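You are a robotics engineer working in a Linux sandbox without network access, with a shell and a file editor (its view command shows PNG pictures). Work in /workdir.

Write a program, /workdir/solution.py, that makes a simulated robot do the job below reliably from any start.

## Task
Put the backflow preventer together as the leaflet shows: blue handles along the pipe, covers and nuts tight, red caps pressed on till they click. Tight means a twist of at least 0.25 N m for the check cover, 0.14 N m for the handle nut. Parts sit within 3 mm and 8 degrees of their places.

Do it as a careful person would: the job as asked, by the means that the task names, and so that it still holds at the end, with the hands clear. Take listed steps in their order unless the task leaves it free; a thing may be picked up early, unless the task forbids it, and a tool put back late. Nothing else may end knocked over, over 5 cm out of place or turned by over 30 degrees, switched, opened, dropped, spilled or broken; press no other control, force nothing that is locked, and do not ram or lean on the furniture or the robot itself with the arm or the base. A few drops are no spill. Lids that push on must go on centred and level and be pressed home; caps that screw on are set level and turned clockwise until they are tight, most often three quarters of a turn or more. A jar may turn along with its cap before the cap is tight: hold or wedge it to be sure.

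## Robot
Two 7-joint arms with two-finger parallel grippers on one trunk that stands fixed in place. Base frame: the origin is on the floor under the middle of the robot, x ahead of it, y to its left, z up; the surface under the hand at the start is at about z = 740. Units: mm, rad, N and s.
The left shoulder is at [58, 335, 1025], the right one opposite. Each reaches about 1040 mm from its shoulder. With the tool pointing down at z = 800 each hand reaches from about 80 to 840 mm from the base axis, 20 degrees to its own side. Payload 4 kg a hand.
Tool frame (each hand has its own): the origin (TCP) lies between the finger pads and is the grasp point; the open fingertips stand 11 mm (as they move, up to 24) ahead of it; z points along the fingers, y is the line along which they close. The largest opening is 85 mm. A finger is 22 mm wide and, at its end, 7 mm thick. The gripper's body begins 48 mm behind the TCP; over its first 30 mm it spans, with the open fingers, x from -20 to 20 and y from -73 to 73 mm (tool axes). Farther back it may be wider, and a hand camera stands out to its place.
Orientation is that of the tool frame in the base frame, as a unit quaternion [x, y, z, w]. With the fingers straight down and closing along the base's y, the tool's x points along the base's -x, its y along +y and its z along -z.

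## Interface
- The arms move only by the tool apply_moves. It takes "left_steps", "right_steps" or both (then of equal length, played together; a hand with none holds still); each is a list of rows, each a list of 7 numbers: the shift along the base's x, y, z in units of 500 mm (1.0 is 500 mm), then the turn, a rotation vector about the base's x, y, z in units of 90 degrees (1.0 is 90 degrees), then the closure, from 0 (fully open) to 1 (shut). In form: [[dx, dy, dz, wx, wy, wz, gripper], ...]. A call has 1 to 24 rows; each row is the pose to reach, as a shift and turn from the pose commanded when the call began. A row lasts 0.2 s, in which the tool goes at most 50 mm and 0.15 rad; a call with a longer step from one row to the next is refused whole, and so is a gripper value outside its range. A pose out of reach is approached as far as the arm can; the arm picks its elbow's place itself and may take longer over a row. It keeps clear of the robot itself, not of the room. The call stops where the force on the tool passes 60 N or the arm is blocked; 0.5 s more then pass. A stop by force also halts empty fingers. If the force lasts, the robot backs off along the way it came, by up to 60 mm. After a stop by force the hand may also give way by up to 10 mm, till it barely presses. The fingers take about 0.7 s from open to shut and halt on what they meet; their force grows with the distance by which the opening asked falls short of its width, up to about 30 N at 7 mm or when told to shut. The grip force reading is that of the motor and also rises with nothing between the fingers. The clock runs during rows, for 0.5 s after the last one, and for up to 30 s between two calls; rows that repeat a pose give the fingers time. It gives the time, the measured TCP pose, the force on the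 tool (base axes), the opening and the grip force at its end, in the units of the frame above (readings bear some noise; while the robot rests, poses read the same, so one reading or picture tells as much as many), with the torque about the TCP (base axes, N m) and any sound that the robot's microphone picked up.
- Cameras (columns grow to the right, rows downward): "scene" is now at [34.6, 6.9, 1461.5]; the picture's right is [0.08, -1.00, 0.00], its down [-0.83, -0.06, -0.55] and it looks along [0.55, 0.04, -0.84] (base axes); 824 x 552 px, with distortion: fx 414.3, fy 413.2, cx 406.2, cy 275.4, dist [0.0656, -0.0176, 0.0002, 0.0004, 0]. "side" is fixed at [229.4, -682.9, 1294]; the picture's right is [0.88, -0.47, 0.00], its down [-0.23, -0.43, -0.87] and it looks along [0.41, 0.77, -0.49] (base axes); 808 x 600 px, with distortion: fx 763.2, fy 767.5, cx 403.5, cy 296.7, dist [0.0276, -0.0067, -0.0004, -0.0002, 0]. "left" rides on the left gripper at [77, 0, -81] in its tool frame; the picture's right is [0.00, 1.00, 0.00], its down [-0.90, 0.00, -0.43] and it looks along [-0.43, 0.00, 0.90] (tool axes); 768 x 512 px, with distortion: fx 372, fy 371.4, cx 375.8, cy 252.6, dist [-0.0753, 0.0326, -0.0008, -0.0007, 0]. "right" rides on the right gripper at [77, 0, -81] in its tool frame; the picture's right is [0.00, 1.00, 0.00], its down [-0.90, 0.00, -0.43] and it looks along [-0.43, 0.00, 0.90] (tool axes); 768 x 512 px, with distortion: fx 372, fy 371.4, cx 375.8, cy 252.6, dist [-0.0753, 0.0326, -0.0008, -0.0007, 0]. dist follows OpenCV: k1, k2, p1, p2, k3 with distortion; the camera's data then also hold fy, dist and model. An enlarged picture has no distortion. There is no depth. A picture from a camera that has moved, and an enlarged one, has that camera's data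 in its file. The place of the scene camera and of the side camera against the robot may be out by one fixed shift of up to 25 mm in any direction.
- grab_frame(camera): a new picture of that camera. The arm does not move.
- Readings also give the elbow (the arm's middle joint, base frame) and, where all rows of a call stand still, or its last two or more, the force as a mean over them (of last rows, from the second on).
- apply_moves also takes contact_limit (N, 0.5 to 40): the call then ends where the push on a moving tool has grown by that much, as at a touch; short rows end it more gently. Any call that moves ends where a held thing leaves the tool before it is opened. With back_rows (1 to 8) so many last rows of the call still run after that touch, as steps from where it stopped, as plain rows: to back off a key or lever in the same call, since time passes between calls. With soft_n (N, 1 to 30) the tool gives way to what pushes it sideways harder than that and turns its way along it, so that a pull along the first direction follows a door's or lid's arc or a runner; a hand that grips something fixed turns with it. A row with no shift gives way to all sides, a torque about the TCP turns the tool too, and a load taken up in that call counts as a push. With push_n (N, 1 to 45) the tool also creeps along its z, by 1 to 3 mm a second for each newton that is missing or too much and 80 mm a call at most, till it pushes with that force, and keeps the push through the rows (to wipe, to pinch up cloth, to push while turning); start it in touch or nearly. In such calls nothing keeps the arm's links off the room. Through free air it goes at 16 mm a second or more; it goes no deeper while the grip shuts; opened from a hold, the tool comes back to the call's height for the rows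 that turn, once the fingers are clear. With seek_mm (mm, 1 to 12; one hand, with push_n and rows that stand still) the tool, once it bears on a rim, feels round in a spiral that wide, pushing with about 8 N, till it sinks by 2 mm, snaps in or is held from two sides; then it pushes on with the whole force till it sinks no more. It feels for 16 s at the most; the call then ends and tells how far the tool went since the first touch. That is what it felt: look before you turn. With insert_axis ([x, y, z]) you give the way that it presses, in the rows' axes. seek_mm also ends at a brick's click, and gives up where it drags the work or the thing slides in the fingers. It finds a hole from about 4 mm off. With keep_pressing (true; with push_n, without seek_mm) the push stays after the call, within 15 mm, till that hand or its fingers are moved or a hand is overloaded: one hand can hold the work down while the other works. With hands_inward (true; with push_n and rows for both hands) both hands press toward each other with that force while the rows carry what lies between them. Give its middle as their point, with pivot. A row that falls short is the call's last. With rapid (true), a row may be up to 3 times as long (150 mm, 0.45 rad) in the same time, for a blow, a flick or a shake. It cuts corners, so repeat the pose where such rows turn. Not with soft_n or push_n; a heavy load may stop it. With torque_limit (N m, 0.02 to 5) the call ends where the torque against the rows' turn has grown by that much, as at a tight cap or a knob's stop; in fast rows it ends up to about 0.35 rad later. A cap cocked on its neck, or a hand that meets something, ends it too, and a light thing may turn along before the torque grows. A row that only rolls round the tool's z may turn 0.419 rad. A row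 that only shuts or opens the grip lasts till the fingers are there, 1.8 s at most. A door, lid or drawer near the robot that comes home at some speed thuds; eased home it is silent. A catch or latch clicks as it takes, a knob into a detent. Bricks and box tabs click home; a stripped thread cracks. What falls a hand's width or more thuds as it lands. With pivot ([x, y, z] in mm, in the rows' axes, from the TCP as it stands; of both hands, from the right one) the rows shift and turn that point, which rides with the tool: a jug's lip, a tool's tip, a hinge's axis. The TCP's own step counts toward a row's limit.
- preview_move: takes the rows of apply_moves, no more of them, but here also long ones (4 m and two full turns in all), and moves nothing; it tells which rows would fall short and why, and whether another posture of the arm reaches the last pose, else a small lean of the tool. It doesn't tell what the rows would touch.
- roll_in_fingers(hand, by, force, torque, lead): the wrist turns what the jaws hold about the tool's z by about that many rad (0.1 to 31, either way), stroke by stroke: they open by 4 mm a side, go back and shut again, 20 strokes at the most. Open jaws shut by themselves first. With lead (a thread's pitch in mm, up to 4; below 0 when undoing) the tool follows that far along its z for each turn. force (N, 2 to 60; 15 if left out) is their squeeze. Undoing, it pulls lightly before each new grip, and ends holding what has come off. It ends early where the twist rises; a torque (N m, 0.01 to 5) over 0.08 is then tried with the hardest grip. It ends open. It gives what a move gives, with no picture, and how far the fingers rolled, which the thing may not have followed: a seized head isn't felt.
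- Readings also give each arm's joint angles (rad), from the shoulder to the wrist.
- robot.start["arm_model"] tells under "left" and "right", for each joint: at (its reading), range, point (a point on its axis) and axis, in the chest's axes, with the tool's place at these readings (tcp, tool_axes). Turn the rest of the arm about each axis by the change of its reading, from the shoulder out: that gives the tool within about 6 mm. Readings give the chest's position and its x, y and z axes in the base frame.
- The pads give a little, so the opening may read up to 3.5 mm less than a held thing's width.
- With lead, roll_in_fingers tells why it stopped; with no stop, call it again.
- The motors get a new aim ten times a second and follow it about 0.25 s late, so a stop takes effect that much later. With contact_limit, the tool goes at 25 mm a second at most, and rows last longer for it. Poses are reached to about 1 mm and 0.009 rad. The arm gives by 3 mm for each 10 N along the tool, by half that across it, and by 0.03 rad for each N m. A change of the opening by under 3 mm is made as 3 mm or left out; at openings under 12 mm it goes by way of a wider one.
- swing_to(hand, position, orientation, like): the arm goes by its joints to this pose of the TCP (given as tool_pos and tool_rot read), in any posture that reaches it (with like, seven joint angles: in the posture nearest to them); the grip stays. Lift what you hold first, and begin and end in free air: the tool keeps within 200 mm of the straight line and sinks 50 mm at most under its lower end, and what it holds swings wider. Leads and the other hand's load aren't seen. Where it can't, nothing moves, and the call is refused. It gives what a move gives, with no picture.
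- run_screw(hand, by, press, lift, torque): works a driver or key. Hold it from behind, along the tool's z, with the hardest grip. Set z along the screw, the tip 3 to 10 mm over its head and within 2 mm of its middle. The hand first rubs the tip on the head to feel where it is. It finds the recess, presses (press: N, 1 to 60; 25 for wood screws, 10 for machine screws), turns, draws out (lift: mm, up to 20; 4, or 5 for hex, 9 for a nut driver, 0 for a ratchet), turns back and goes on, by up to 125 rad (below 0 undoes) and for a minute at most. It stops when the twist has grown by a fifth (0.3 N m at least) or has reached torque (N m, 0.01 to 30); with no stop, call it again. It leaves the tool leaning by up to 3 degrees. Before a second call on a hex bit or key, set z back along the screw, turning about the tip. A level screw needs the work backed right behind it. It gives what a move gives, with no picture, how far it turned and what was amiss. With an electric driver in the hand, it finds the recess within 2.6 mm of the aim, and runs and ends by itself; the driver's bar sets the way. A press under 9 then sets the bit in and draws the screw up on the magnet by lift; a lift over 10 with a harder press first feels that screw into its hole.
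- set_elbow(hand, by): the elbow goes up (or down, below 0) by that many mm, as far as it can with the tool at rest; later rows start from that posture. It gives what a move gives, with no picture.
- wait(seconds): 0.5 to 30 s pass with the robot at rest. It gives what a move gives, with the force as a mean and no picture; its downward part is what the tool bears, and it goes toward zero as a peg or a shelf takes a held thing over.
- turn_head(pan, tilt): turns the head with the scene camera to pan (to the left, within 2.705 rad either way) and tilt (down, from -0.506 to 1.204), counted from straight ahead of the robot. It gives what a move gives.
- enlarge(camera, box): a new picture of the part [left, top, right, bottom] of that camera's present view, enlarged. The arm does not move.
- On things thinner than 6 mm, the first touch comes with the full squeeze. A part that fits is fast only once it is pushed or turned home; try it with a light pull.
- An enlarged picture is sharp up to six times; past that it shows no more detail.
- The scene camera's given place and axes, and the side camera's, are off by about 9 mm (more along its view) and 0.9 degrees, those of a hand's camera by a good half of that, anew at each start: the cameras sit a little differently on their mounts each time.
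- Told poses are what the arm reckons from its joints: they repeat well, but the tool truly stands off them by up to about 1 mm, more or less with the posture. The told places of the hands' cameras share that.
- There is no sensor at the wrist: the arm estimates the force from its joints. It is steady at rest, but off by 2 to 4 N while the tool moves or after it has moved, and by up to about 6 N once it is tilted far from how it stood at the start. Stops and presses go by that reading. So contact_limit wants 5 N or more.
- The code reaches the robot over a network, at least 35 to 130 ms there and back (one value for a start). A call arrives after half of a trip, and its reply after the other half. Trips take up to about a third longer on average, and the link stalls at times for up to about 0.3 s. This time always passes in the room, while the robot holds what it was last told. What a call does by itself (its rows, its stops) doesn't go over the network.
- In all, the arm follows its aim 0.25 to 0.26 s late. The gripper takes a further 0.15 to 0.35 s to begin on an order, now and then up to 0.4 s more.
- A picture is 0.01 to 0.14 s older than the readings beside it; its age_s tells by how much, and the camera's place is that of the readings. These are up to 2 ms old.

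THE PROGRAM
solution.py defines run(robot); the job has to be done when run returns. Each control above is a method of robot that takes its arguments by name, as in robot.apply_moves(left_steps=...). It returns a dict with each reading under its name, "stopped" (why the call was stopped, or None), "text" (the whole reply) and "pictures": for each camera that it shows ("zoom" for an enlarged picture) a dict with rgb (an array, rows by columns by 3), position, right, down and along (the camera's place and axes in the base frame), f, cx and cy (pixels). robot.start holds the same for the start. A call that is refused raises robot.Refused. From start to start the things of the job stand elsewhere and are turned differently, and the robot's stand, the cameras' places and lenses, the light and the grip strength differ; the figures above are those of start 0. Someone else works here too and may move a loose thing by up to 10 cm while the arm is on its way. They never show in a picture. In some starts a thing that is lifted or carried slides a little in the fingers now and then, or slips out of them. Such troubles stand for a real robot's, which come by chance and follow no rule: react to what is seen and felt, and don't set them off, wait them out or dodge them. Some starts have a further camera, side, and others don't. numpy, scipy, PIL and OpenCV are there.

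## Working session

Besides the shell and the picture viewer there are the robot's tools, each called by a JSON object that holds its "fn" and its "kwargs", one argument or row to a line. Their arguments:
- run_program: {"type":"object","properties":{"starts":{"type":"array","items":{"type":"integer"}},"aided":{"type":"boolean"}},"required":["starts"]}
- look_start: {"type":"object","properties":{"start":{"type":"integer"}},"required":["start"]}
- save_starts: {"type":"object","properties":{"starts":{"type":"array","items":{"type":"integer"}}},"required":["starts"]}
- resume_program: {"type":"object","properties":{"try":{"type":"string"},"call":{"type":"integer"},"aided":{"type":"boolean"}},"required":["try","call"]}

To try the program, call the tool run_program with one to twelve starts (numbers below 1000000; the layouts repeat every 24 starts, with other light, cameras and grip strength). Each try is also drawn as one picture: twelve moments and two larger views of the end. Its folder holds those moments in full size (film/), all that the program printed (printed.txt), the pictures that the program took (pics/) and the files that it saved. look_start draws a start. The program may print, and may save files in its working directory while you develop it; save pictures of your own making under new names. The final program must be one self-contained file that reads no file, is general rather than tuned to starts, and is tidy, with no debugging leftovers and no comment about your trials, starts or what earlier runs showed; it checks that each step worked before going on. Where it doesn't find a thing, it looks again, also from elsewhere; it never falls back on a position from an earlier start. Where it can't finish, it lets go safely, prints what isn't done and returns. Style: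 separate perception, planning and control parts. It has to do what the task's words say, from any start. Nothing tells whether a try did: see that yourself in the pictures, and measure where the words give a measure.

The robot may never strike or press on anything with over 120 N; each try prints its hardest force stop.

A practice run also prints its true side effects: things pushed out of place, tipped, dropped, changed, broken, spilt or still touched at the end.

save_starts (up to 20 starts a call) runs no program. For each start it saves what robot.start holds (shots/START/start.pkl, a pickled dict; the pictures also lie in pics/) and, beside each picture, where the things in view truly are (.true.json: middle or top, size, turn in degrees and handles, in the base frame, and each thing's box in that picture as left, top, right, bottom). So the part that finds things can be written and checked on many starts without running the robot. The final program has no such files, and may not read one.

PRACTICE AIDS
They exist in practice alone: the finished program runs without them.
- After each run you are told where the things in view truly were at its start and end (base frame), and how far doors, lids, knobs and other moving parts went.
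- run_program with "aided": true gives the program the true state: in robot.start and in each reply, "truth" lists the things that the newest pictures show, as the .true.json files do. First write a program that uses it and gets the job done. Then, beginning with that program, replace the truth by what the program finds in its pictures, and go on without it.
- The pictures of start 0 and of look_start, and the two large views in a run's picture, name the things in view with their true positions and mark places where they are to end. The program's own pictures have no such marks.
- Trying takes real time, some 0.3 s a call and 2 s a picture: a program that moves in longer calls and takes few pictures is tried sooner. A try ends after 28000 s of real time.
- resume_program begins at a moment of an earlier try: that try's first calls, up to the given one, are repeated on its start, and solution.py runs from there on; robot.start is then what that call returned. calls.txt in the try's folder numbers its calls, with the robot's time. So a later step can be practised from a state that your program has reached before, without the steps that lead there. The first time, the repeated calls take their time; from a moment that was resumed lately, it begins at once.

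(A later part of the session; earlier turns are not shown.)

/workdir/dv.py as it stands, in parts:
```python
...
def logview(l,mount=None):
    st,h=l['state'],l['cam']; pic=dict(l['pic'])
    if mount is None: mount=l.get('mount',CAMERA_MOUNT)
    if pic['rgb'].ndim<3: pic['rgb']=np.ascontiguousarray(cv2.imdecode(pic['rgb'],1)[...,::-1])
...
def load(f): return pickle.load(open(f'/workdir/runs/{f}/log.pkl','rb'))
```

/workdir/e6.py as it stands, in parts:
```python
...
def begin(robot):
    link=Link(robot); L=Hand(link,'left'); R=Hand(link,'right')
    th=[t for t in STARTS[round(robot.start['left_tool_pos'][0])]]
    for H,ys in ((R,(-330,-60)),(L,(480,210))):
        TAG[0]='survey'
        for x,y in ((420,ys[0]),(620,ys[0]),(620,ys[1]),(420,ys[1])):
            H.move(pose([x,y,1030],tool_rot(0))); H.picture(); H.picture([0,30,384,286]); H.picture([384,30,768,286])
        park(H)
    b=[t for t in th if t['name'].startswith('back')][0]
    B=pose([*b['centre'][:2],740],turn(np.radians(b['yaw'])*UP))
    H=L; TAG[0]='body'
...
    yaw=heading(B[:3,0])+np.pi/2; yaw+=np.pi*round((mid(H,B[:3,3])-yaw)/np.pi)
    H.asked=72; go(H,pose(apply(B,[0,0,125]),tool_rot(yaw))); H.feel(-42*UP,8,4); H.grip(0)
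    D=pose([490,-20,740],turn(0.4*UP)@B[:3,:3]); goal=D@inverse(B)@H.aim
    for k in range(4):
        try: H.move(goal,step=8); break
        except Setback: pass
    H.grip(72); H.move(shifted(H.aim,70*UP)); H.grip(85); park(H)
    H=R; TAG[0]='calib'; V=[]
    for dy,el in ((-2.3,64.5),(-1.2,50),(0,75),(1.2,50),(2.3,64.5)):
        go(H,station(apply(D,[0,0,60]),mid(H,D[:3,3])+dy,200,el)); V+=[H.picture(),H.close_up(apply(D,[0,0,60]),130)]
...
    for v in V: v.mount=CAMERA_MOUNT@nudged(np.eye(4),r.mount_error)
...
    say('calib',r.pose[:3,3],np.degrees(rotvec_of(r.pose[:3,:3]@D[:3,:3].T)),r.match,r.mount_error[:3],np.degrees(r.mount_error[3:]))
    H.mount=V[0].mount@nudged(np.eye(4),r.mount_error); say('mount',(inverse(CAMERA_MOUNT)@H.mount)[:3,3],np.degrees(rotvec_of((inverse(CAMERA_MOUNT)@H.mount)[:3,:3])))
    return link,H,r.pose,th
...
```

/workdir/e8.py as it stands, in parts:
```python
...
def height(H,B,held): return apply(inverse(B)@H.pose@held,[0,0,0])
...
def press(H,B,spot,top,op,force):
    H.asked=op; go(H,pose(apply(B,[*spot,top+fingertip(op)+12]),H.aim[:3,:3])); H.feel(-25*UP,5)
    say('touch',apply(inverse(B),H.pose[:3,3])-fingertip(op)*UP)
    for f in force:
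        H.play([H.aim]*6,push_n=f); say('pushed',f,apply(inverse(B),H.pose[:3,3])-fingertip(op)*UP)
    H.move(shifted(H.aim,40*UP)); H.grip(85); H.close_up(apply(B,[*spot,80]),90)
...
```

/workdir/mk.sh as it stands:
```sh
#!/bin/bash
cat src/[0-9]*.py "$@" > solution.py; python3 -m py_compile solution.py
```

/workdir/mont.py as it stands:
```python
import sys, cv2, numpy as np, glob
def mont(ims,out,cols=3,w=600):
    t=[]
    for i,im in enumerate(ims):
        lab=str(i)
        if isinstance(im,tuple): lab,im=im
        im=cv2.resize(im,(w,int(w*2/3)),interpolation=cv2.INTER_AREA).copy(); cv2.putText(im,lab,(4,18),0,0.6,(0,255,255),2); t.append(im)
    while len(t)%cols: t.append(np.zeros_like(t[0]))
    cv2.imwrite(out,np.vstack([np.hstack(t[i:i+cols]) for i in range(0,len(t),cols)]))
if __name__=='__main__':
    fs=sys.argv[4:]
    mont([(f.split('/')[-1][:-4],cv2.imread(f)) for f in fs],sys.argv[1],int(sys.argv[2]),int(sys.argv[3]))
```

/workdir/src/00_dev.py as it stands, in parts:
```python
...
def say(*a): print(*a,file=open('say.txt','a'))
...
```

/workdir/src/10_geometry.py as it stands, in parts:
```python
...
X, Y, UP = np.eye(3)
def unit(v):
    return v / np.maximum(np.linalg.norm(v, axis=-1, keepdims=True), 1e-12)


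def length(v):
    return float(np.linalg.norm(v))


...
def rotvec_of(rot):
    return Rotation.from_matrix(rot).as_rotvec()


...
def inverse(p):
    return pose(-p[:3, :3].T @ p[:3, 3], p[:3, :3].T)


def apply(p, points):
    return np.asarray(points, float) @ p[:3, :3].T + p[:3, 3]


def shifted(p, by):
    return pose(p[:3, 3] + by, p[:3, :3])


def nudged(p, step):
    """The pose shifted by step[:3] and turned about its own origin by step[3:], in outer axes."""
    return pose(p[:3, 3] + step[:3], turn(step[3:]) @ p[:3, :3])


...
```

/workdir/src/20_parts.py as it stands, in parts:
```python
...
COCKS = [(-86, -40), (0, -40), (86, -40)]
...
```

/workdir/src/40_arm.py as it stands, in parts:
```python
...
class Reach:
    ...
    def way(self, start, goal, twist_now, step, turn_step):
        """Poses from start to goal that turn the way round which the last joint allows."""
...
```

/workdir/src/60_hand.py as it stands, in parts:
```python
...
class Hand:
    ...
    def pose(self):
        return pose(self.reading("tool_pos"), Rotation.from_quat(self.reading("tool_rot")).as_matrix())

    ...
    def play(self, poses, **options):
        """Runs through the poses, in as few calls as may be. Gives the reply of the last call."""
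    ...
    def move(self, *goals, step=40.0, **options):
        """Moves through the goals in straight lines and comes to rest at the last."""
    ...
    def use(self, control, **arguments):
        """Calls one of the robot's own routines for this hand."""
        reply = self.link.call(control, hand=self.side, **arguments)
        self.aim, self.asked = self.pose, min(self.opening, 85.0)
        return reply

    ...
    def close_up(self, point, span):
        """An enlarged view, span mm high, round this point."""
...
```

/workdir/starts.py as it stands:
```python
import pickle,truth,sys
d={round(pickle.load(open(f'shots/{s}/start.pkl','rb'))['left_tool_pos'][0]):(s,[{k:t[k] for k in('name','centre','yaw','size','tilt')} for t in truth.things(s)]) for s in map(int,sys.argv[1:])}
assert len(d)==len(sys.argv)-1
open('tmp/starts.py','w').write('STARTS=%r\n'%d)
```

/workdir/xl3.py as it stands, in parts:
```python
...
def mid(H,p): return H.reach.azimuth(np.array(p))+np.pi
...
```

```bash
cd /workdir; cat src/40_arm.py src/60_hand.py dv.py xl3.py e8.py
```

```text
# ======================================================================================
# Planning: what an arm can reach, and by which way
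# ======================================================================================

DOWN = np.diag([-1.0, 1.0, -1.0])


def tool_rot(yaw, lean=(0, 0, 0)):
    """The tool turned by yaw from its resting orientation, then leant by a horizontal rotation vector."""
    return turn(lean) @ turn(yaw * UP) @ DOWN


def yaw_and_lean(rot):
    lean = rotvec_of(swing(-UP, rot[:, 2])) if rot[2, 2] > -1 + 1e-10 else np.zeros(3)
    return heading((turn(-lean) @ rot @ DOWN)[:, 0]), lean


class Reach:
    """A shoulder-elbow-wrist model of one arm, with the elbow up."""

    def __init__(self, model, chest):
        point = np.array(model["point"])
        self.shoulder = point[1] + chest
        self.upper, self.fore = length(point[3] - point[1]), length(point[5] - point[3])
        self.hand = length(model["tcp"] - point[5])
        self.roll_sign = -np.sign(np.dot(model["axis"][6], np.array(model["tool_axes"])[2]))
        self.bend_limit = model["range"][5][1]

    def wrist(self, tool):
        return tool[:3, 3] - self.hand * tool[:3, 2]

    def azimuth(self, point):
        return heading(point - self.shoulder)

    def elbow(self, tool):
        line = self.wrist(tool) - self.shoulder
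        span, along = length(line), unit(line)
        near = min((span ** 2 + self.upper ** 2 - self.fore ** 2) / (2 * span), self.upper)
        return self.shoulder + near * along + np.sqrt(self.upper ** 2 - near ** 2) * unit(UP - along[2] * along)

    def spare(self, tool):
        """How far, in mm, the pose is from being out of reach; below zero if it is."""
        span = length(self.wrist(tool) - self.shoulder)
        bend = angle_between(self.wrist(tool) - self.elbow(tool), tool[:3, 2])
        return min(self.upper + self.fore - 12 - span, span - 270, (self.bend_limit - 0.08 - bend) * 200)

    def twist(self, tool):
        """The last joint's angle: zero with the camera on the far side, growing with yaw."""
        across = np.cross(level(self.azimuth(self.wrist(tool))), UP)
        hinge = np.cross(tool[:3, 2], unit(self.wrist(tool) - self.elbow(tool)))
        hinge = hinge * np.sign(hinge @ across) + 0.1 * across
        return float(np.arctan2(hinge @ tool[:3, 0], hinge @ tool[:3, 1])) * -1

    def way(self, start, goal, twist_now, step, turn_step):
        """Poses from start to goal that turn the way round which the last joint allows."""
        (yaw0, lean0), (yaw1, lean1) = yaw_and_lean(start[:3, :3]), yaw_and_lean(goal[:3, :3])
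        by = wrap(yaw1 - yaw0)
        twist = twist_now + wrap(self.twist(start) - twist_now)
        swung = wrap(self.azimuth(self.wrist(goal)) - self.azimuth(self.wrist(start)))
        if abs(twist + by - swung) > np.pi + 0.15 * (abs(by) < 0.5):
            by -= 2 * np.pi * np.sign(twist + by - swung)
        count = int(np.ceil(max(length(goal[:3, 3] - start[:3, 3]) / step,
                                np.hypot(by, length(lean1 - lean0)) / turn_step, 1)))
        return [pose(start[:3, 3] + (goal[:3, 3] - start[:3, 3]) * t,
                     tool_rot(yaw0 + by * t, lean0 + (lean1 - lean0) * t))
                for t in np.arange(1, count + 1) / count]


# ======================================================================================
# Control: one hand
# ======================================================================================

class Setback(Exception):
    """A step did not go as planned; it may be tried again."""


class Link:
    """The robot's controls, with its latest readings."""

    def __init__(self, robot):
        self.robot, self.readings = robot, robot.start

    def call(self, control, **arguments):
        try:
            reply = getattr(self.robot, control)(**arguments)
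        except self.robot.Refused as refusal:
            raise Setback(f"{control} was refused: {refusal}") from refusal
        if "left_tool_pos" in reply:
            self.readings = reply
        trace(self, control, arguments, reply)  #DEV
        return reply


class Hand:
    """Moves one arm and its gripper, and keeps track of the pose last commanded."""

    def __init__(self, link, side):
        self.link, self.side = link, side
        start = link.robot.start
        self.reach = Reach(start["arm_model"][side], np.array(start["chest position"]))
        self.aim, self.asked = self.pose, min(self.opening, 85.0)
        self.mount, self.lens = CAMERA_MOUNT, start["pictures"][side]

    def reading(self, name):
        return np.array(self.link.readings[f"{self.side}_{name}"], float)

    @property
    def pose(self):
        return pose(self.reading("tool_pos"), Rotation.from_quat(self.reading("tool_rot")).as_matrix())

    @property
    def opening(self):
        return float(self.reading("opening"))

    @property
    def force(self):
        return self.reading("wrist_force")

    @property
    def twist(self):
        return self.reach.roll_sign * self.reading("joint angles")[6]

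    def play(self, poses, **options):
        """Runs through the poses, in as few calls as may be. Gives the reply of the last call."""
        while True:
            rows = [np.r_[(p[:3, 3] - self.aim[:3, 3]) / 500,
                          rotvec_of(p[:3, :3] @ self.aim[:3, :3].T) / (np.pi / 2), 1 - self.asked / 85]
                    for p in poses[:24]]
            count = next((k + 1 for k, row in enumerate(rows) if length(row[3:6]) > 1.7), len(rows))
            reply = self.link.call("apply_moves", **options,
                                   **{f"{self.side}_steps": [row.tolist() for row in rows[:count]]})
            self.aim, poses = poses[count - 1], poses[count:]
            if reply["stopped"] or "out of reach" in reply["text"] or {"push_n", "soft_n"} & set(options):
                self.aim = self.pose
                return reply
            if not poses:
                return reply

    def move(self, *goals, step=40.0, **options):
        """Moves through the goals in straight lines and comes to rest at the last."""
        poses, twist = [self.aim], self.twist
        for goal in goals:
            way = self.reach.way(poses[-1], goal, twist, step, 0.125)
            for p in way:
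                twist += wrap(self.reach.twist(p) - twist)
            poses += way
        reply = self.play(poses[1:] + [goals[-1]] * 2, **options)
        if reply["stopped"] or "out of reach" in reply["text"]:
            raise Setback(reply["stopped"] or "a pose was out of reach")
        self.aim = nudged(self.aim, 0.3 * np.r_[self.pose[:3, 3] - self.aim[:3, 3],
                                                rotvec_of(self.pose[:3, :3] @ self.aim[:3, :3].T)])

    def feel(self, by, limit=6.0, step=2.5):
        """Moves by this shift till something is touched. Tells whether it was."""
        count = min(int(np.ceil(length(by) / step)), 24)
        poses = [shifted(self.aim, np.asarray(by) * k / count) for k in range(1, count + 1)]
        return bool(self.play(poses, contact_limit=limit)["stopped"])

    def grip(self, opening):
        """Drives the fingers to this opening, and gives the one that they reach."""
        self.asked = float(np.clip(opening, 0, 85))
        self.play([self.aim] * 2)
        return self.opening

    def use(self, control, **arguments):
        """Calls one of the robot's own routines for this hand."""
        reply = self.link.call(control, hand=self.side, **arguments)
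        self.aim, self.asked = self.pose, min(self.opening, 85.0)
        return reply

    def picture(self, box=None):
        """A view through the hand's camera: the whole of it, or this box of pixels enlarged."""
        if box is None:
            picture = self.link.call("grab_frame", camera=self.side)["pictures"][self.side]
        else:
            picture = self.link.call("enlarge", camera=self.side, box=[int(v) for v in box])["pictures"]["zoom"]
        keep(self, picture, box)  #DEV
        return View(picture, self.pose, self.mount, self.opening)

    def close_up(self, point, span):
        """An enlarged view, span mm high, round this point."""
        local = apply(inverse(self.pose @ self.mount), point)
        size = np.array(np.shape(self.lens["rgb"])[1::-1])
        half = size / size[1] * np.clip(round(span * self.lens["f"] / local[2] / 4) * 2, size[1] // 12, size[1] // 2)
        middle = np.clip(np.round(local[:2] / local[2] * self.lens["f"] + (self.lens["cx"], self.lens["cy"])),
                         half, size - half)
        return self.picture([*(middle - half), *(middle + half)])
"""development helpers (new core)"""
import pickle, sys, glob, json, time, os
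os.environ['OPENBLAS_NUM_THREADS']='1'
import numpy as np, cv2
from mont import mont
for f in sorted(glob.glob('/workdir/src/[1-9]*.py')): exec(compile(open(f).read(),f,'exec'))
np.set_printoptions(precision=2, suppress=True, linewidth=170)
def logview(l,mount=None):
    st,h=l['state'],l['cam']; pic=dict(l['pic'])
    if mount is None: mount=l.get('mount',CAMERA_MOUNT)
    if pic['rgb'].ndim<3: pic['rgb']=np.ascontiguousarray(cv2.imdecode(pic['rgb'],1)[...,::-1])
    return View(pic,pose(st[h+'_tool_pos'],Rotation.from_quat(st[h+'_tool_rot']).as_matrix()),mount,st[h+'_opening'])
def draw(view,items,scale=1,spacing=5,crop=False):
    im=cv2.resize(view.rgb[...,::-1],None,fx=scale,fy=scale,interpolation=cv2.INTER_CUBIC)
    for k,(shape,T) in enumerate(items):
        e,s=shape.outline(apply(inverse(T),view.pose[:3,3]),spacing/view.focal[0]/scale)
        P=apply(T,shape.on_edges(e,s)[0]); P=P[apply(inverse(view.pose),P)[:,2]>5]
        for u in (view.project(P)+.5)*scale-.5:
            if abs(u).max()<5000: cv2.circle(im,tuple(int(round(v*16)) for v in u),10,[(0,255,0),(255,0,255),(0,255,255),(255,255,0)][k%4],-1,cv2.LINE_AA,4)
    if crop:
        c=view.project(apply(items[0][1],items[0][0].vertices))*scale; lo,hi=c.min(0),c.max(0); m=(lo+hi)/2; r=max((hi-lo)[1],(hi-lo)[0]/1.5)*.58*crop
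        im=cv2.warpAffine(im,np.array([[1,0,-m[0]+1.5*r],[0,1,-m[1]+r]])*(150/r),(450,300),flags=cv2.INTER_CUBIC)
    return im
def load(f): return pickle.load(open(f'/workdir/runs/{f}/log.pkl','rb'))
np.set_printoptions(precision=2, suppress=True, linewidth=160)
def station(target,yaw,dist,elev=64.5,up=0.1):
    R=turn(yaw*UP)@turn(-Y*np.radians(elev-64.5))@DOWN
    M=R@CAMERA_MOUNT[:3,:3]
    return pose(np.array(target,float)-M@unit(np.array([0,-up,1.]))*dist-R@CAMERA_MOUNT[:3,3],R)
def go(H,goal,z=900):
    a=H.aim; top=max(z,a[2,3],goal[2,3]) if length((a[:3,3]-goal[:3,3])[:2])>60 else max(a[2,3],goal[2,3])
    H.move(shifted(a,(max(min(top,z),a[2,3])-a[2,3])*UP),shifted(goal,(max(min(top,z),goal[2,3])-goal[2,3])*UP),goal)
def mid(H,p): return H.reach.azimuth(np.array(p))+np.pi
def park(H): go(H,pose([330,430 if H.side=='left' else -430,1000],tool_rot(np.pi)))
SPEC={'cap':(CAP,16.8,4,66,55,16),'seat':(SEAT,36,23,83,61.1,31),'poppet':(POPPET,9,33,87,61,46.4),'spring':(SPRING,15.5,22,107.5,71.5,33),'gasket':(GASKET,45.3,.3,92,83,3.5),'cover':(COVER,31.6,27,100,75,38.3),'handle':(HANDLE,17.8,2,89,67.8,11),'nut':(NUT,13.1,1.2,89,79,6.5)}
def begin(robot):
    link=Link(robot); L=Hand(link,'left'); R=Hand(link,'right')
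    global N; N,th=STARTS[round(robot.start['left_tool_pos'][0])]
    park(R)
    b=[t for t in th if t['name'].startswith('back')][0]
    B=pose([*b['centre'][:2],740],turn(np.radians(b['yaw'])*UP))
    H=L; TAG[0]='body'
    go(H,station(apply(B,[0,0,50]),0,250)); B=fit_shape(BODY,B,[H.picture()],[5,5,.1,.001,.001,.03],[8,5,2,1,.5],mount_doubt=[3,3,8,.006,.006,.006]).pose; say('body',B[:3,3])
    yaw=heading(B[:3,0])+np.pi/2; yaw+=np.pi*round((mid(H,B[:3,3])-yaw)/np.pi)
    H.asked=72; go(H,pose(apply(B,[0,0,125]),tool_rot(yaw))); H.feel(-42*UP,8,4); H.grip(0)
    held=inverse(H.pose)@B; z0=H.pose[2,3]; d=np.array({9:(500,10),18:(480,80),23:(470,110),3:(480,140)}[N]+(740,))-B[:3,3]
    H.move(shifted(H.aim,5*UP)); H.move(shifted(H.aim,d+unit(d)*14),step=2.5)
    H.aim=pose(H.pose[:3,3]*[1,1,0]+z0*UP-unit(d)*2,H.aim[:3,:3]); H.link.call('apply_moves',left_steps=[[*(-unit(d)*16-5*UP)/500,0,0,0,1]]*3); H.aim=H.pose
    D=H.pose@held; D=pose([*D[:2,3],740],turn(heading(D[:3,0])*UP)); say('slid',D[:3,3])
    H.grip(72); H.move(shifted(H.aim,70*UP)); H.grip(85); park(H)
    H=R; TAG[0]='calib'; V=[]
    for dy,el in ((-2.3,64.5),(-1.2,50),(0,75),(1.2,50),(2.3,64.5)):
        go(H,station(apply(D,[0,0,60]),mid(H,D[:3,3])+dy,200,el)); V+=[H.picture(),H.close_up(apply(D,[0,0,60]),130)]
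    r=fit_shape(BODY,D,V[::2],[15,15,2,.003,.003,.1],[20,14,9,5,3,2],mount_doubt=[4,4,8,.01,.01,.01])
    for v in V: v.mount=CAMERA_MOUNT@nudged(np.eye(4),r.mount_error)
    r=fit_shape(BODY,r.pose,V,[5,5,2,.002,.002,.1],[4,2,1,.6,.4],mount_doubt=[4,4,8,.01,.01,.01])
    say('calib',r.pose[:3,3],np.degrees(rotvec_of(r.pose[:3,:3]@D[:3,:3].T)),r.match,r.mount_error[:3],np.degrees(r.mount_error[3:]))
    H.mount=V[0].mount@nudged(np.eye(4),r.mount_error); say('mount',(inverse(CAMERA_MOUNT)@H.mount)[:3,3],np.degrees(rotvec_of((inverse(CAMERA_MOUNT)@H.mount)[:3,:3])))
    return link,H,r.pose,th
def pick(H,th,name,G=None):
    kind,w,zt,entry,final,h=SPEC[name]; TAG[0]=name; say('=====',name)
    if G is None:
        t=[t for t in th if t['name'].endswith(name) and t['centre'][1]<50][0]
        G=pose(np.array(t['centre'])-h/2*UP,turn(np.radians(t['yaw'])*UP))
    c=apply(G,[0,0,h/2]); m=mid(H,c); V=[]; H.asked=85
    for dy in (1.7,3.0):
        go(H,station(c,m+dy,190)); V.append(H.close_up(c,75))
    r=fit_shape(kind.shape,G,V,[2,2,.1 if name=='spring' else 2,.003,.003,.03],[4,2.5,1.5,.8,.4]); say('fit',r.pose[:3,3],r.pose[:3,3]-G[:3,3],r.match); G=pose(r.pose[:3,3],turn(heading(r.pose[:3,0])*UP))
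    y0=heading(G[:3,0]); op=w+14
    cands=[y0+np.pi*k for k in (0,1)] if name=='handle' else [y0+np.pi/6+k*np.pi/3 for k in range(6)] if name in('cover','nut') else [m+k*np.pi/6 for k in range(12)]
    def clear(y):
        return min(min(length((c+s*(op/2+7)*level(y+np.pi/2)-t['centre'])[:2])-t['size'][0]/2 for s in (1,-1)) for t in th if length(np.array(t['centre'])-c)>8 and t['size'][0]<100)
    yaw=max(cands,key=lambda y:min(clear(y),30)-3*abs(abs(wrap(y-m))-2))
    g=pose(G[:3,3]+(zt+fingertip(w))*UP,tool_rot(yaw))
    H.asked=op; go(H,shifted(g,(h-zt+12)*UP)); H.move(g,step=6); H.close_up(c,75)
    H.grip(w-{'gasket':{9:3,18:5,23:8,3:4}[N],'spring':3}.get(name,8)); H.close_up(c,75)
    H.move(shifted(H.aim,25*UP),step=4); H.close_up(c+25*UP,75)
    return inverse(g)@G
def hover(H,B,name,spot,held,gap=6):
    kind,w,zt,entry,final,h=SPEC[name]
    P=apply(B,[*spot,entry+gap]); m=mid(H,P)
    yaw=heading(B[:3,0])+np.pi/2*(name!='handle'); yaw+=np.pi*round((m+.8-yaw)/np.pi)
    go(H,pose(P-tool_rot(yaw)@held[:3,3],tool_rot(yaw)),930)
    for k in range(2):
        T=H.pose; z=H.close_up(apply(T@held,[0,0,0]),90); wide=H.picture()
        z0=View.__new__(View); z0.__dict__.update(z.__dict__); z0.tool=np.eye(4)
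        r=fit_shape(kind.shape,held,[z0],[1.5,.5,.7,.01,.03,.02] if name!='spring' else [.1,.1,.1,.001,.001,.001],[2,1,.6,.3],stance=0)
        say('held',r.pose[:3,3]-held[:3,3],np.degrees(rotvec_of(r.pose[:3,:3]@held[:3,:3].T)),r.match)
        rb=fit_shape(BODY,B,[wide,z],[2,2,1,.002,.002,.01],[2,1,.6,.4],hiders=[(kind.shape,T@r.pose)],stance=0)
        say('body',rb.pose[:3,3]-B[:3,3],rb.match)
        d=apply(rb.pose,[*spot,0])-apply(T@r.pose,[0,0,0]); d[2]=0; say('correct',d)
        LOG[-1]['fits']=LOG[-2]['fits']=[(name,T@r.pose),('body',rb.pose)]
        H.move(shifted(H.aim,d))
    return r.pose,rb.pose
def height(H,B,held): return apply(inverse(B)@H.pose@held,[0,0,0])
def leave(H,B,name,spot):
    H.grip(SPEC[name][1]+10); H.move(shifted(H.aim,30*UP),step=8); H.grip(85); H.close_up(apply(B,[*spot,80]),90)
def press(H,B,spot,top,op,force):
    H.asked=op; go(H,pose(apply(B,[*spot,top+fingertip(op)+12]),H.aim[:3,:3])); H.feel(-25*UP,5)
    say('touch',apply(inverse(B),H.pose[:3,3])-fingertip(op)*UP)
    for f in force:
        H.play([H.aim]*6,push_n=f); say('pushed',f,apply(inverse(B),H.pose[:3,3])-fingertip(op)*UP)
    H.move(shifted(H.aim,40*UP)); H.grip(85); H.close_up(apply(B,[*spot,80]),90)
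def run(robot):
  try:
    link,H,B,th=begin(robot)
    near=lambda spots:min(spots,key=lambda s:length(apply(B,[*s,0])-H.reach.shoulder))
    nut=[t for t in th if t['name'].endswith('nut') and t['centre'][1]<50][0]['centre']
    for name,spot in [('cap',near(COCKS))]+[(n,near(CHAMBERS)) for n in ('seat','poppet','spring','gasket','cover')]+[(n,near(STEMS)) for n in ('handle','nut')]:
      try:
        G=None
        if name=='cap':
            p=np.array(nut)+[-30,30,0]; go(H,station(p,0,260)); v=H.picture(); f=v.rgb.astype(int)
            n,lab,st,ce=cv2.connectedComponentsWithStats(((f[...,0]>2.3*f[...,1])&(f[...,0]>90)).astype(np.uint8))
            ps=[v.on_level(c,757) for c,s in zip(ce[1:],st[1:]) if 200<s[4]<1500]; say('caps',ps)
            G=pose(min(ps,key=lambda q:length(q-p))-8*UP)
        held=pick(H,th,name,G); held,B=hover(H,B,name,spot,held)
        kind,w,zt,entry,final,h=SPEC[name]
        H.feel(-(entry+6-final+2)*UP,6,2); say('got',height(H,B,held)-[*spot,0]); H.close_up(apply(B,[*spot,80]),90)
        if name in('cover','nut'):
            H.play([H.aim]*5,push_n=6); say('got',height(H,B,held)-[*spot,0])
            for k in range(3):
                rep=H.use('roll_in_fingers',by=12.0,force=25,torque=0.4 if name=='cover' else 0.2,lead=1.5 if name=='cover' else 1.25)
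                say('got',height(H,B,held)-[*spot,0]); H.close_up(apply(B,[*spot,80]),90)
        elif name!='spring':
            H.play([H.aim]*5,push_n=10); say('got',height(H,B,held)-[*spot,0])
        leave(H,B,name,spot)
        if name=='cap': press(H,B,spot,82,0,[10,20,30,45])
        if name=='seat': press(H,B,spot,100,26,[10,30])
      except Setback as e: say('SETBACK',e); H.grip(min(H.opening+10,85)); H.move(shifted(H.aim,60*UP))
    park(H)
  finally: save()
```

```bash
cd /workdir; cat mont.py; rm -f tmp/a.png; python3 - <<'E'
from dv import *
L=load('012_start18')
sel=[l for l in L if l['tag']=='gasket']
print([(l['n'],l['box'] is not None) for l in sel])
ims=[cv2.resize(logview(l).rgb[...,::-1],(600,400)) for l in sel[:6]]
while len(ims)<6: ims.append(ims[0]*0)
cv2.imwrite('tmp/a.png',np.vstack([np.hstack(ims[:3]),np.hstack(ims[3:6])]))
E
grep -n -A22 "===== gasket" runs/012_start18/say.txt | cut -c1-260
```

```text
import sys, cv2, numpy as np, glob
def mont(ims,out,cols=3,w=600):
    t=[]
    for i,im in enumerate(ims):
        lab=str(i)
        if isinstance(im,tuple): lab,im=im
        im=cv2.resize(im,(w,int(w*2/3)),interpolation=cv2.INTER_AREA).copy(); cv2.putText(im,lab,(4,18),0,0.6,(0,255,255),2); t.append(im)
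    while len(t)%cols: t.append(np.zeros_like(t[0]))
    cv2.imwrite(out,np.vstack([np.hstack(t[i:i+cols]) for i in range(0,len(t),cols)]))
if __name__=='__main__':
    fs=sys.argv[4:]
    mont([(f.split('/')[-1][:-4],cv2.imread(f)) for f in fs],sys.argv[1],int(sys.argv[2]),int(sys.argv[3]))
[(150, True), (152, True), (156, True), (158, True)]
143:===== gasket
144-  .149 241.2  right_s=14 [619.5, -212.2, 858.5] F[-0.8, 0.3, 1.2] T-0.18 o85.2/0.0 q[-0.6, 1.1, 1.4]
145-  .151 244.9  right_s=15 [627.9, -198.8, 858.4] F[-1.6, -0.2, 1.1] T0.0 o85.2/0.1 q[-0.9, 1.2, 2.5]
146-fit [ 614.89 -199.92  760.4 ] [-0.11  0.08  1.15] 0.6267702646476218
147-  .153 250.9  right_s=23 [620.9, -199.3, 859.4] F[-0.4, 0.0, 1.1] T-0.15 o59.1/0.1 q[-0.2, 1.1, 0.1]
148-  .154 256.2  right_s=23 [614.3, -200.0, 797.7] F[-0.9, 0.1, 1.6] T-0.13 o59.1/0.0 q[0.3, 0.9, -1.8]
149-  .155 257.8  right_s=5 [614.9, -200.1, 782.1] F[-1.5, 0.4, 2.3] T-0.04 o59.1/0.0 q[0.3, 0.9, -1.8]
150-  .157 259.9  right_s=2 [615.1, -200.1, 782.4] F[-1.3, 0.2, 1.1] T-0.06 o45.2/16.8 q[0.3, 0.9, -1.8]
151-  .159 261.1  right_s=9 [615.1, -200.3, 791.3] F[-0.9, 1.0, 1.3] T-0.2 o38.7/0.1 q[0.3, 0.9, -1.8] stopped in row 3 (right hand): the held thing left the tool; the commanded pose is now the measured one
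152-SETBACK stopped in row 3 (right hand): the held thing left the tool; the commanded pose is now the measured one
153-  .160 262.5  right_s=2 [615.0, -200.5, 791.2] F[-1.1, 0.9, 1.5] T-0.19 o48.8/0.0 q[0.3, 0.9, -1.8]
154-  .161 264.0  right_s=4 [615.5, -200.0, 851.2] F[-0.3, 0.6, 1.8] T-0.17 o48.8/0.1 q[0.4, 1.1, -1.9]
155-===== cover
156-  .162 269.4  right_s=24 [617.1, -264.1, 899.9] F[0.8, 1.4, 0.9] T-0.13 o85.2/0.1 q[-0.3, 1.1, 0.6]
157-  .163 272.3  right_s=11 [617.5, -287.5, 866.6] F[0.0, -0.3, 1.5] T-0.14 o85.2/0.1 q[-0.5, 1.1, 1.4]
158-  .165 276.0  right_s=15 [627.5, -275.2, 866.7] F[-0.8, 0.6, 1.7] T-0.11 o85.2/0.0 q[-0.8, 1.2, 2.6]
159-fit [ 614.97 -275.07  749.44] [-0.03 -0.07 -0.41] 0.6812765663670243
160-  .167 280.2  right_s=14 [614.8, -274.8, 823.0] F[-0.3, 0.6, 0.5] T-0.12 o45.2/0.0 q[-0.5, 1.0, 1.6]
161-  .168 282.1  right_s=6 [614.8, -274.8, 799.9] F[-0.4, -0.6, 0.6] T-0.06 o45.2/0.0 q[-0.5, 1.0, 1.6]
162-  .170 283.7  right_s=2 [615.2, -275.6, 800.0] F[-0.7, 0.1, 0.7] T-0.1 o32.0/24.1 q[-0.5, 1.0, 1.6]
163-  .172 286.3  right_s=9 [615.0, -275.0, 825.2] F[-1.0, 1.4, -1.6] T-0.34 o32.0/23.6 q[-0.6, 1.0, 1.6]
164-  .174 290.2  right_s=16 [437.8, 74.4, 896.3] F[-1.1, 1.5, -0.9] T-0.14 o32.0/24.2 q[-0.5, 1.2, 0.7]
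165-held [0.22 0.01 0.09] [ 0.31 -0.53 -0.3 ] 0.76925848204281
```

View /workdir/tmp/a.png

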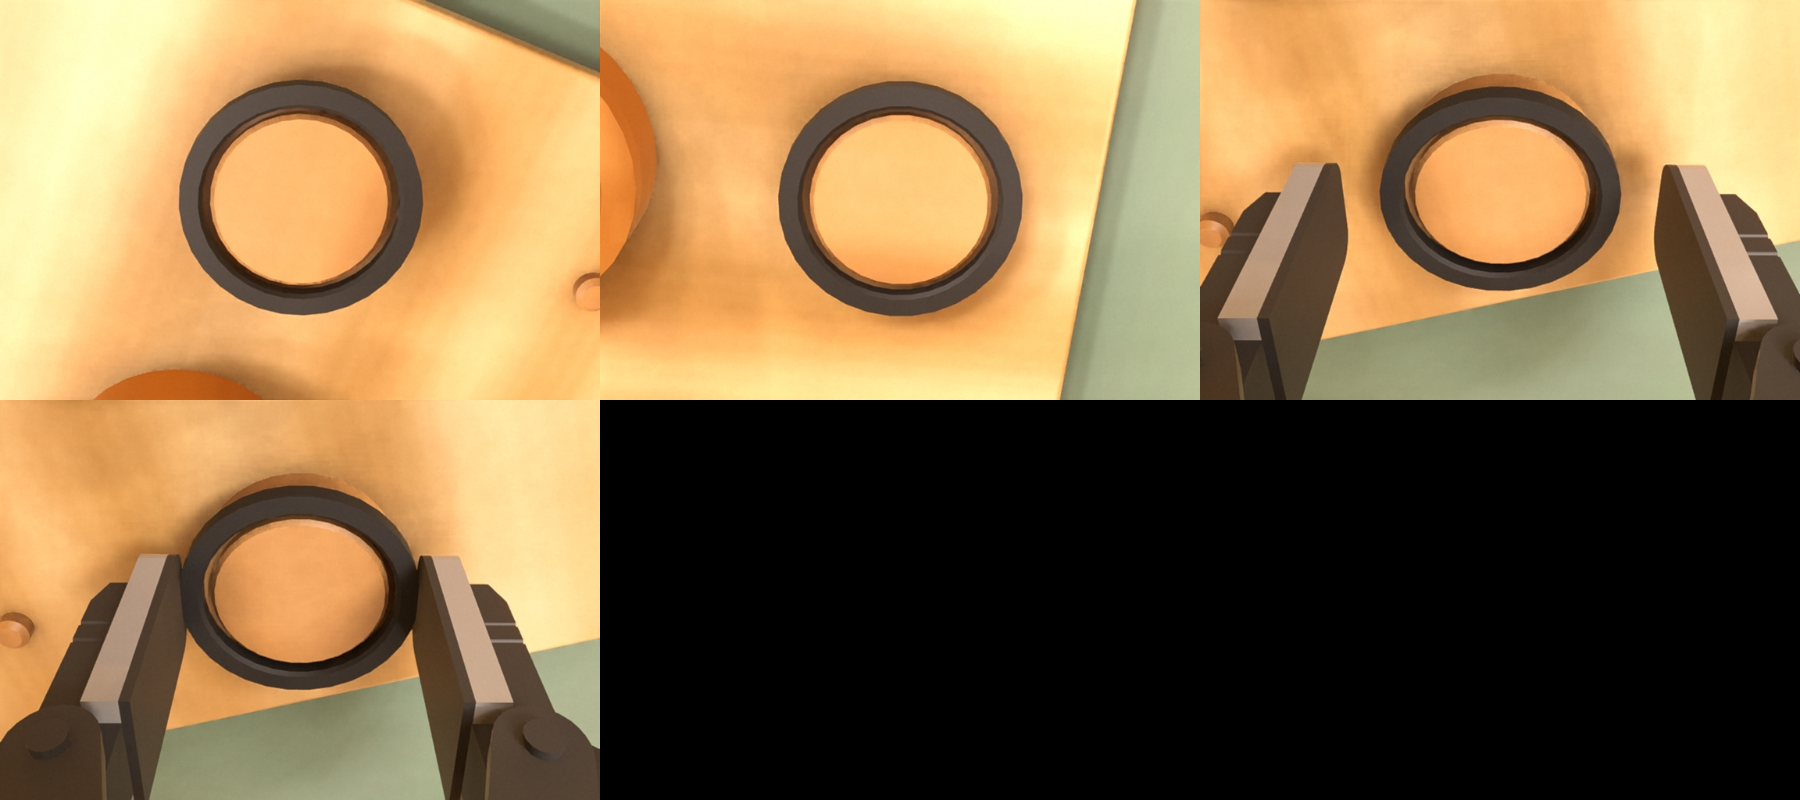

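```bash
cd /workdir; rm -f tmp/a.png; python3 - <<'E'
from dv import *
L=load('012_start18')
by={l['n']:l for l in L}
ns=[43,58,67,80,92,99,112,124,126,137,148,175,193,206,218,231]
print([n for n in ns if n not in by])
mont([(str(n),logview(by[n]).rgb[...,::-1]) for n in ns if n in by],'tmp/a.png',4,450)
E
```

```text
[]
```

View /workdir/tmp/a.png

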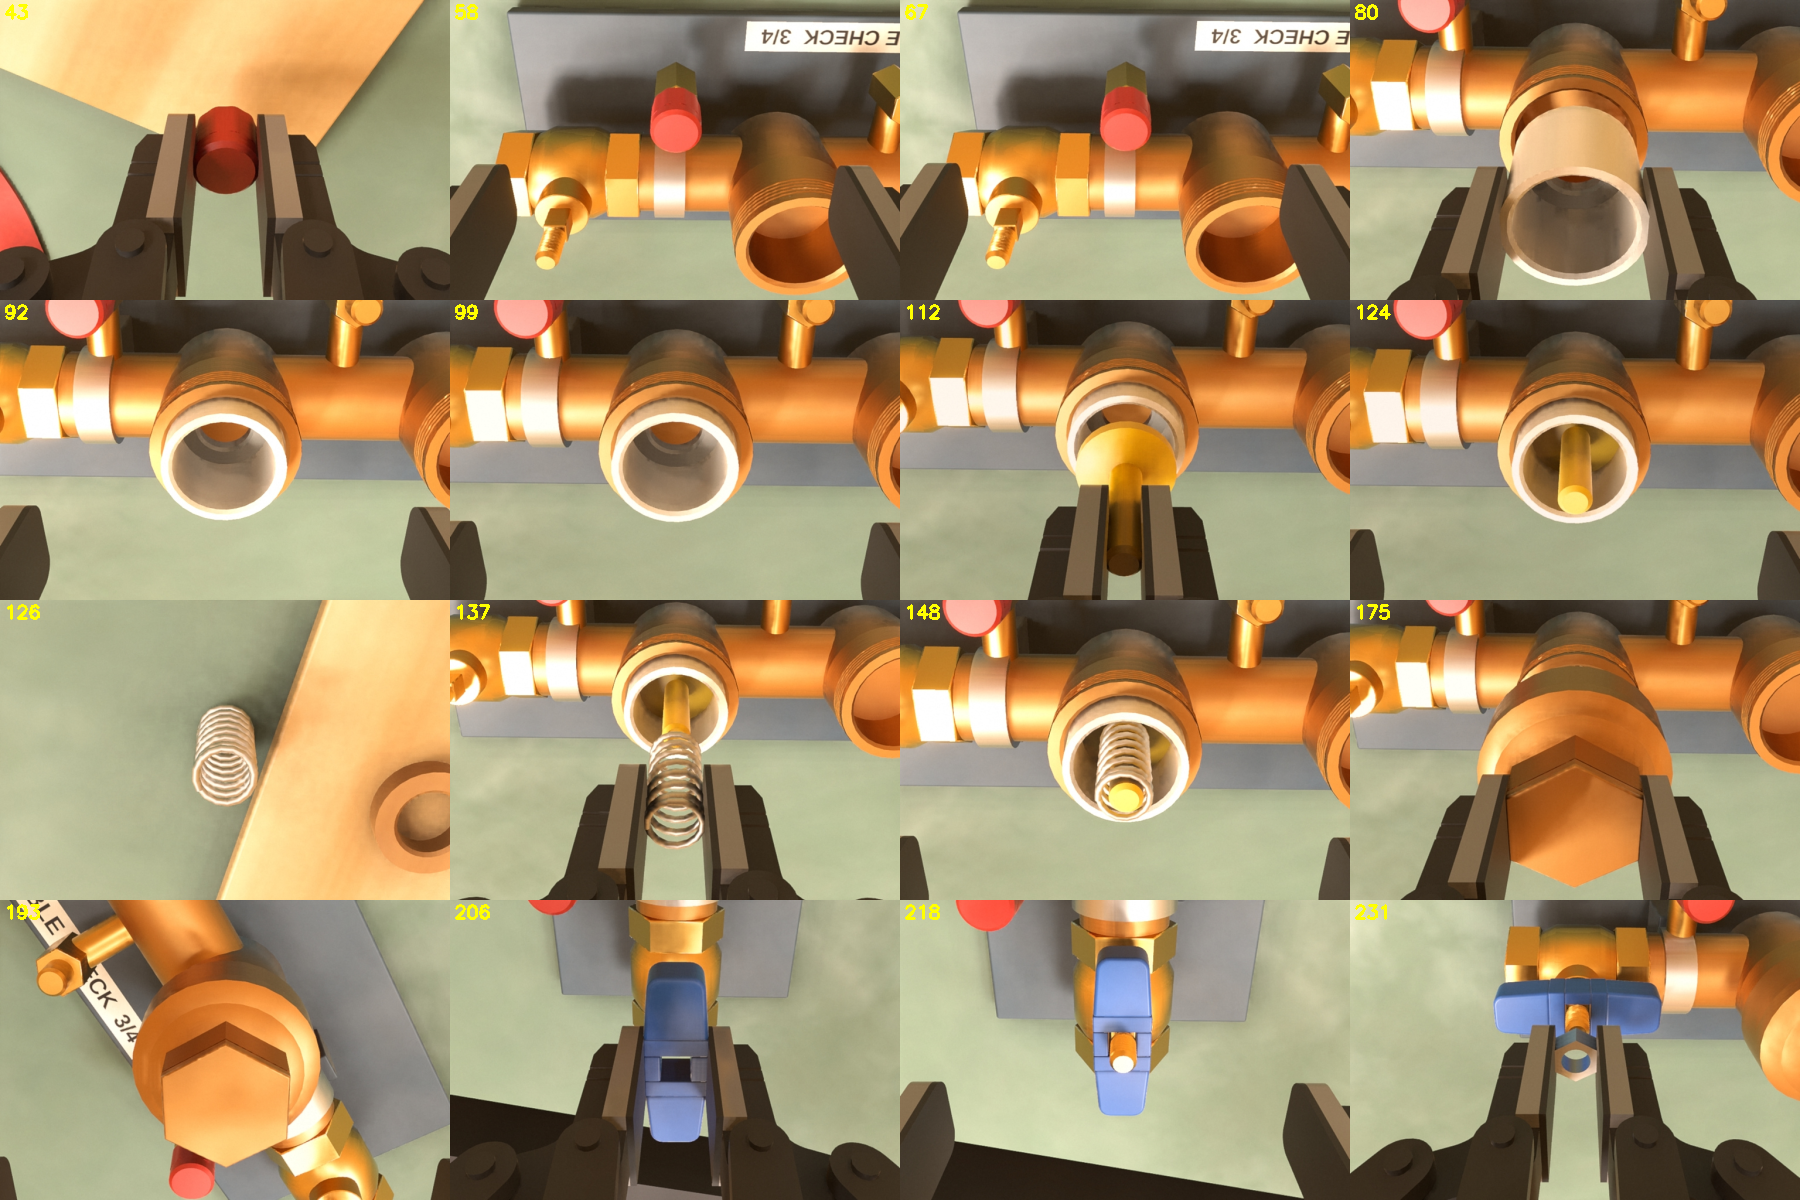

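```bash
cd /workdir; python3 - <<'E'
s=open('src/60_hand.py').read()
old=s[s.index("        self.aim = nudged(self.aim, 0.3"):s.index("    def feel")]
new='''        if length(self.pose[:3, 3] - self.aim[:3, 3]) > 1.0 and not options:
            self.aim = self.pose
            self.play(self.reach.way(self.aim, goals[-1], self.twist, 10, 0.1) + [goals[-1]] * 2)
        self.aim = nudged(self.aim, 0.3 * np.r_[self.pose[:3, 3] - self.aim[:3, 3],
                                                rotvec_of(self.pose[:3, :3] @ self.aim[:3, :3].T)])

'''
s=s.replace(old,new); open('src/60_hand.py','w').write(s)
e=open('e8.py').read()
e=e.replace("H.move(shifted(H.aim,5*UP)); H.move(shifted(H.aim,d+unit(d)*14),step=2.5)","H.move(shifted(H.aim,5*UP),rapid=False); H.move(shifted(H.aim,d+unit(d)*14),step=2.5,rapid=False)")
e=e.replace("    c=apply(G,[0,0,h/2]); m=mid(H,c); V=[]; H.asked=85","    if name=='gasket': zt={9:-2,18:-3,23:-4,3:-5}[N]\n    c=apply(G,[0,0,h/2]); m=mid(H,c); V=[]; H.asked=85")
e=e.replace("{9:3,18:5,23:8,3:4}[N]","{9:5,18:4,23:5,3:3}[N]")
e=e.replace("    H.move(shifted(H.aim,25*UP),step=4); H.close_up(c+25*UP,75)\n    return inverse(g)@G","    g=H.pose; H.move(shifted(H.aim,25*UP),step=3); H.close_up(c+25*UP,75)\n    return inverse(g)@G")
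e=e.replace("[('cap',near(COCKS))]+","")
e=e.replace("for k in range(3):\n                rep=H.use('roll_in_fingers',by=12.0,force=25,torque=0.4 if name=='cover' else 0.2,lead=1.5 if name=='cover' else 1.25)\n                say('got',height(H,B,held)-[*spot,0]); H.close_up(apply(B,[*spot,80]),90)",
"for k in range(4):\n                rep=H.use('roll_in_fingers',by=15.0,force=25,torque=0.42 if name=='cover' else 0.24,lead=1.9 if name=='cover' else {9:1.25,18:1.4,23:1.5,3:1.6}[N])\n                say('got',height(H,B,held)-[*spot,0]); H.close_up(apply(B,[*spot,80]),90)\n                if 'torque asked' in rep['text']: break")
e=e.replace("elif name!='spring':","elif name not in('spring','gasket'):")
e=e.replace("        if name=='seat': press(H,B,spot,100,26,[10,30])\n","")
open('e9.py','w').write(e)
E
cat tmp/starts.py | cut -c1-100; python3 starts.py 9 18 23 3; ./mk.sh tmp/starts.py xl3.py e9.py
```

```text
STARTS={467: (9, [{'name': 'backflow preventer', 'centre': [675.0, 13.0, 785.0], 'yaw': 173.0, 'size
```

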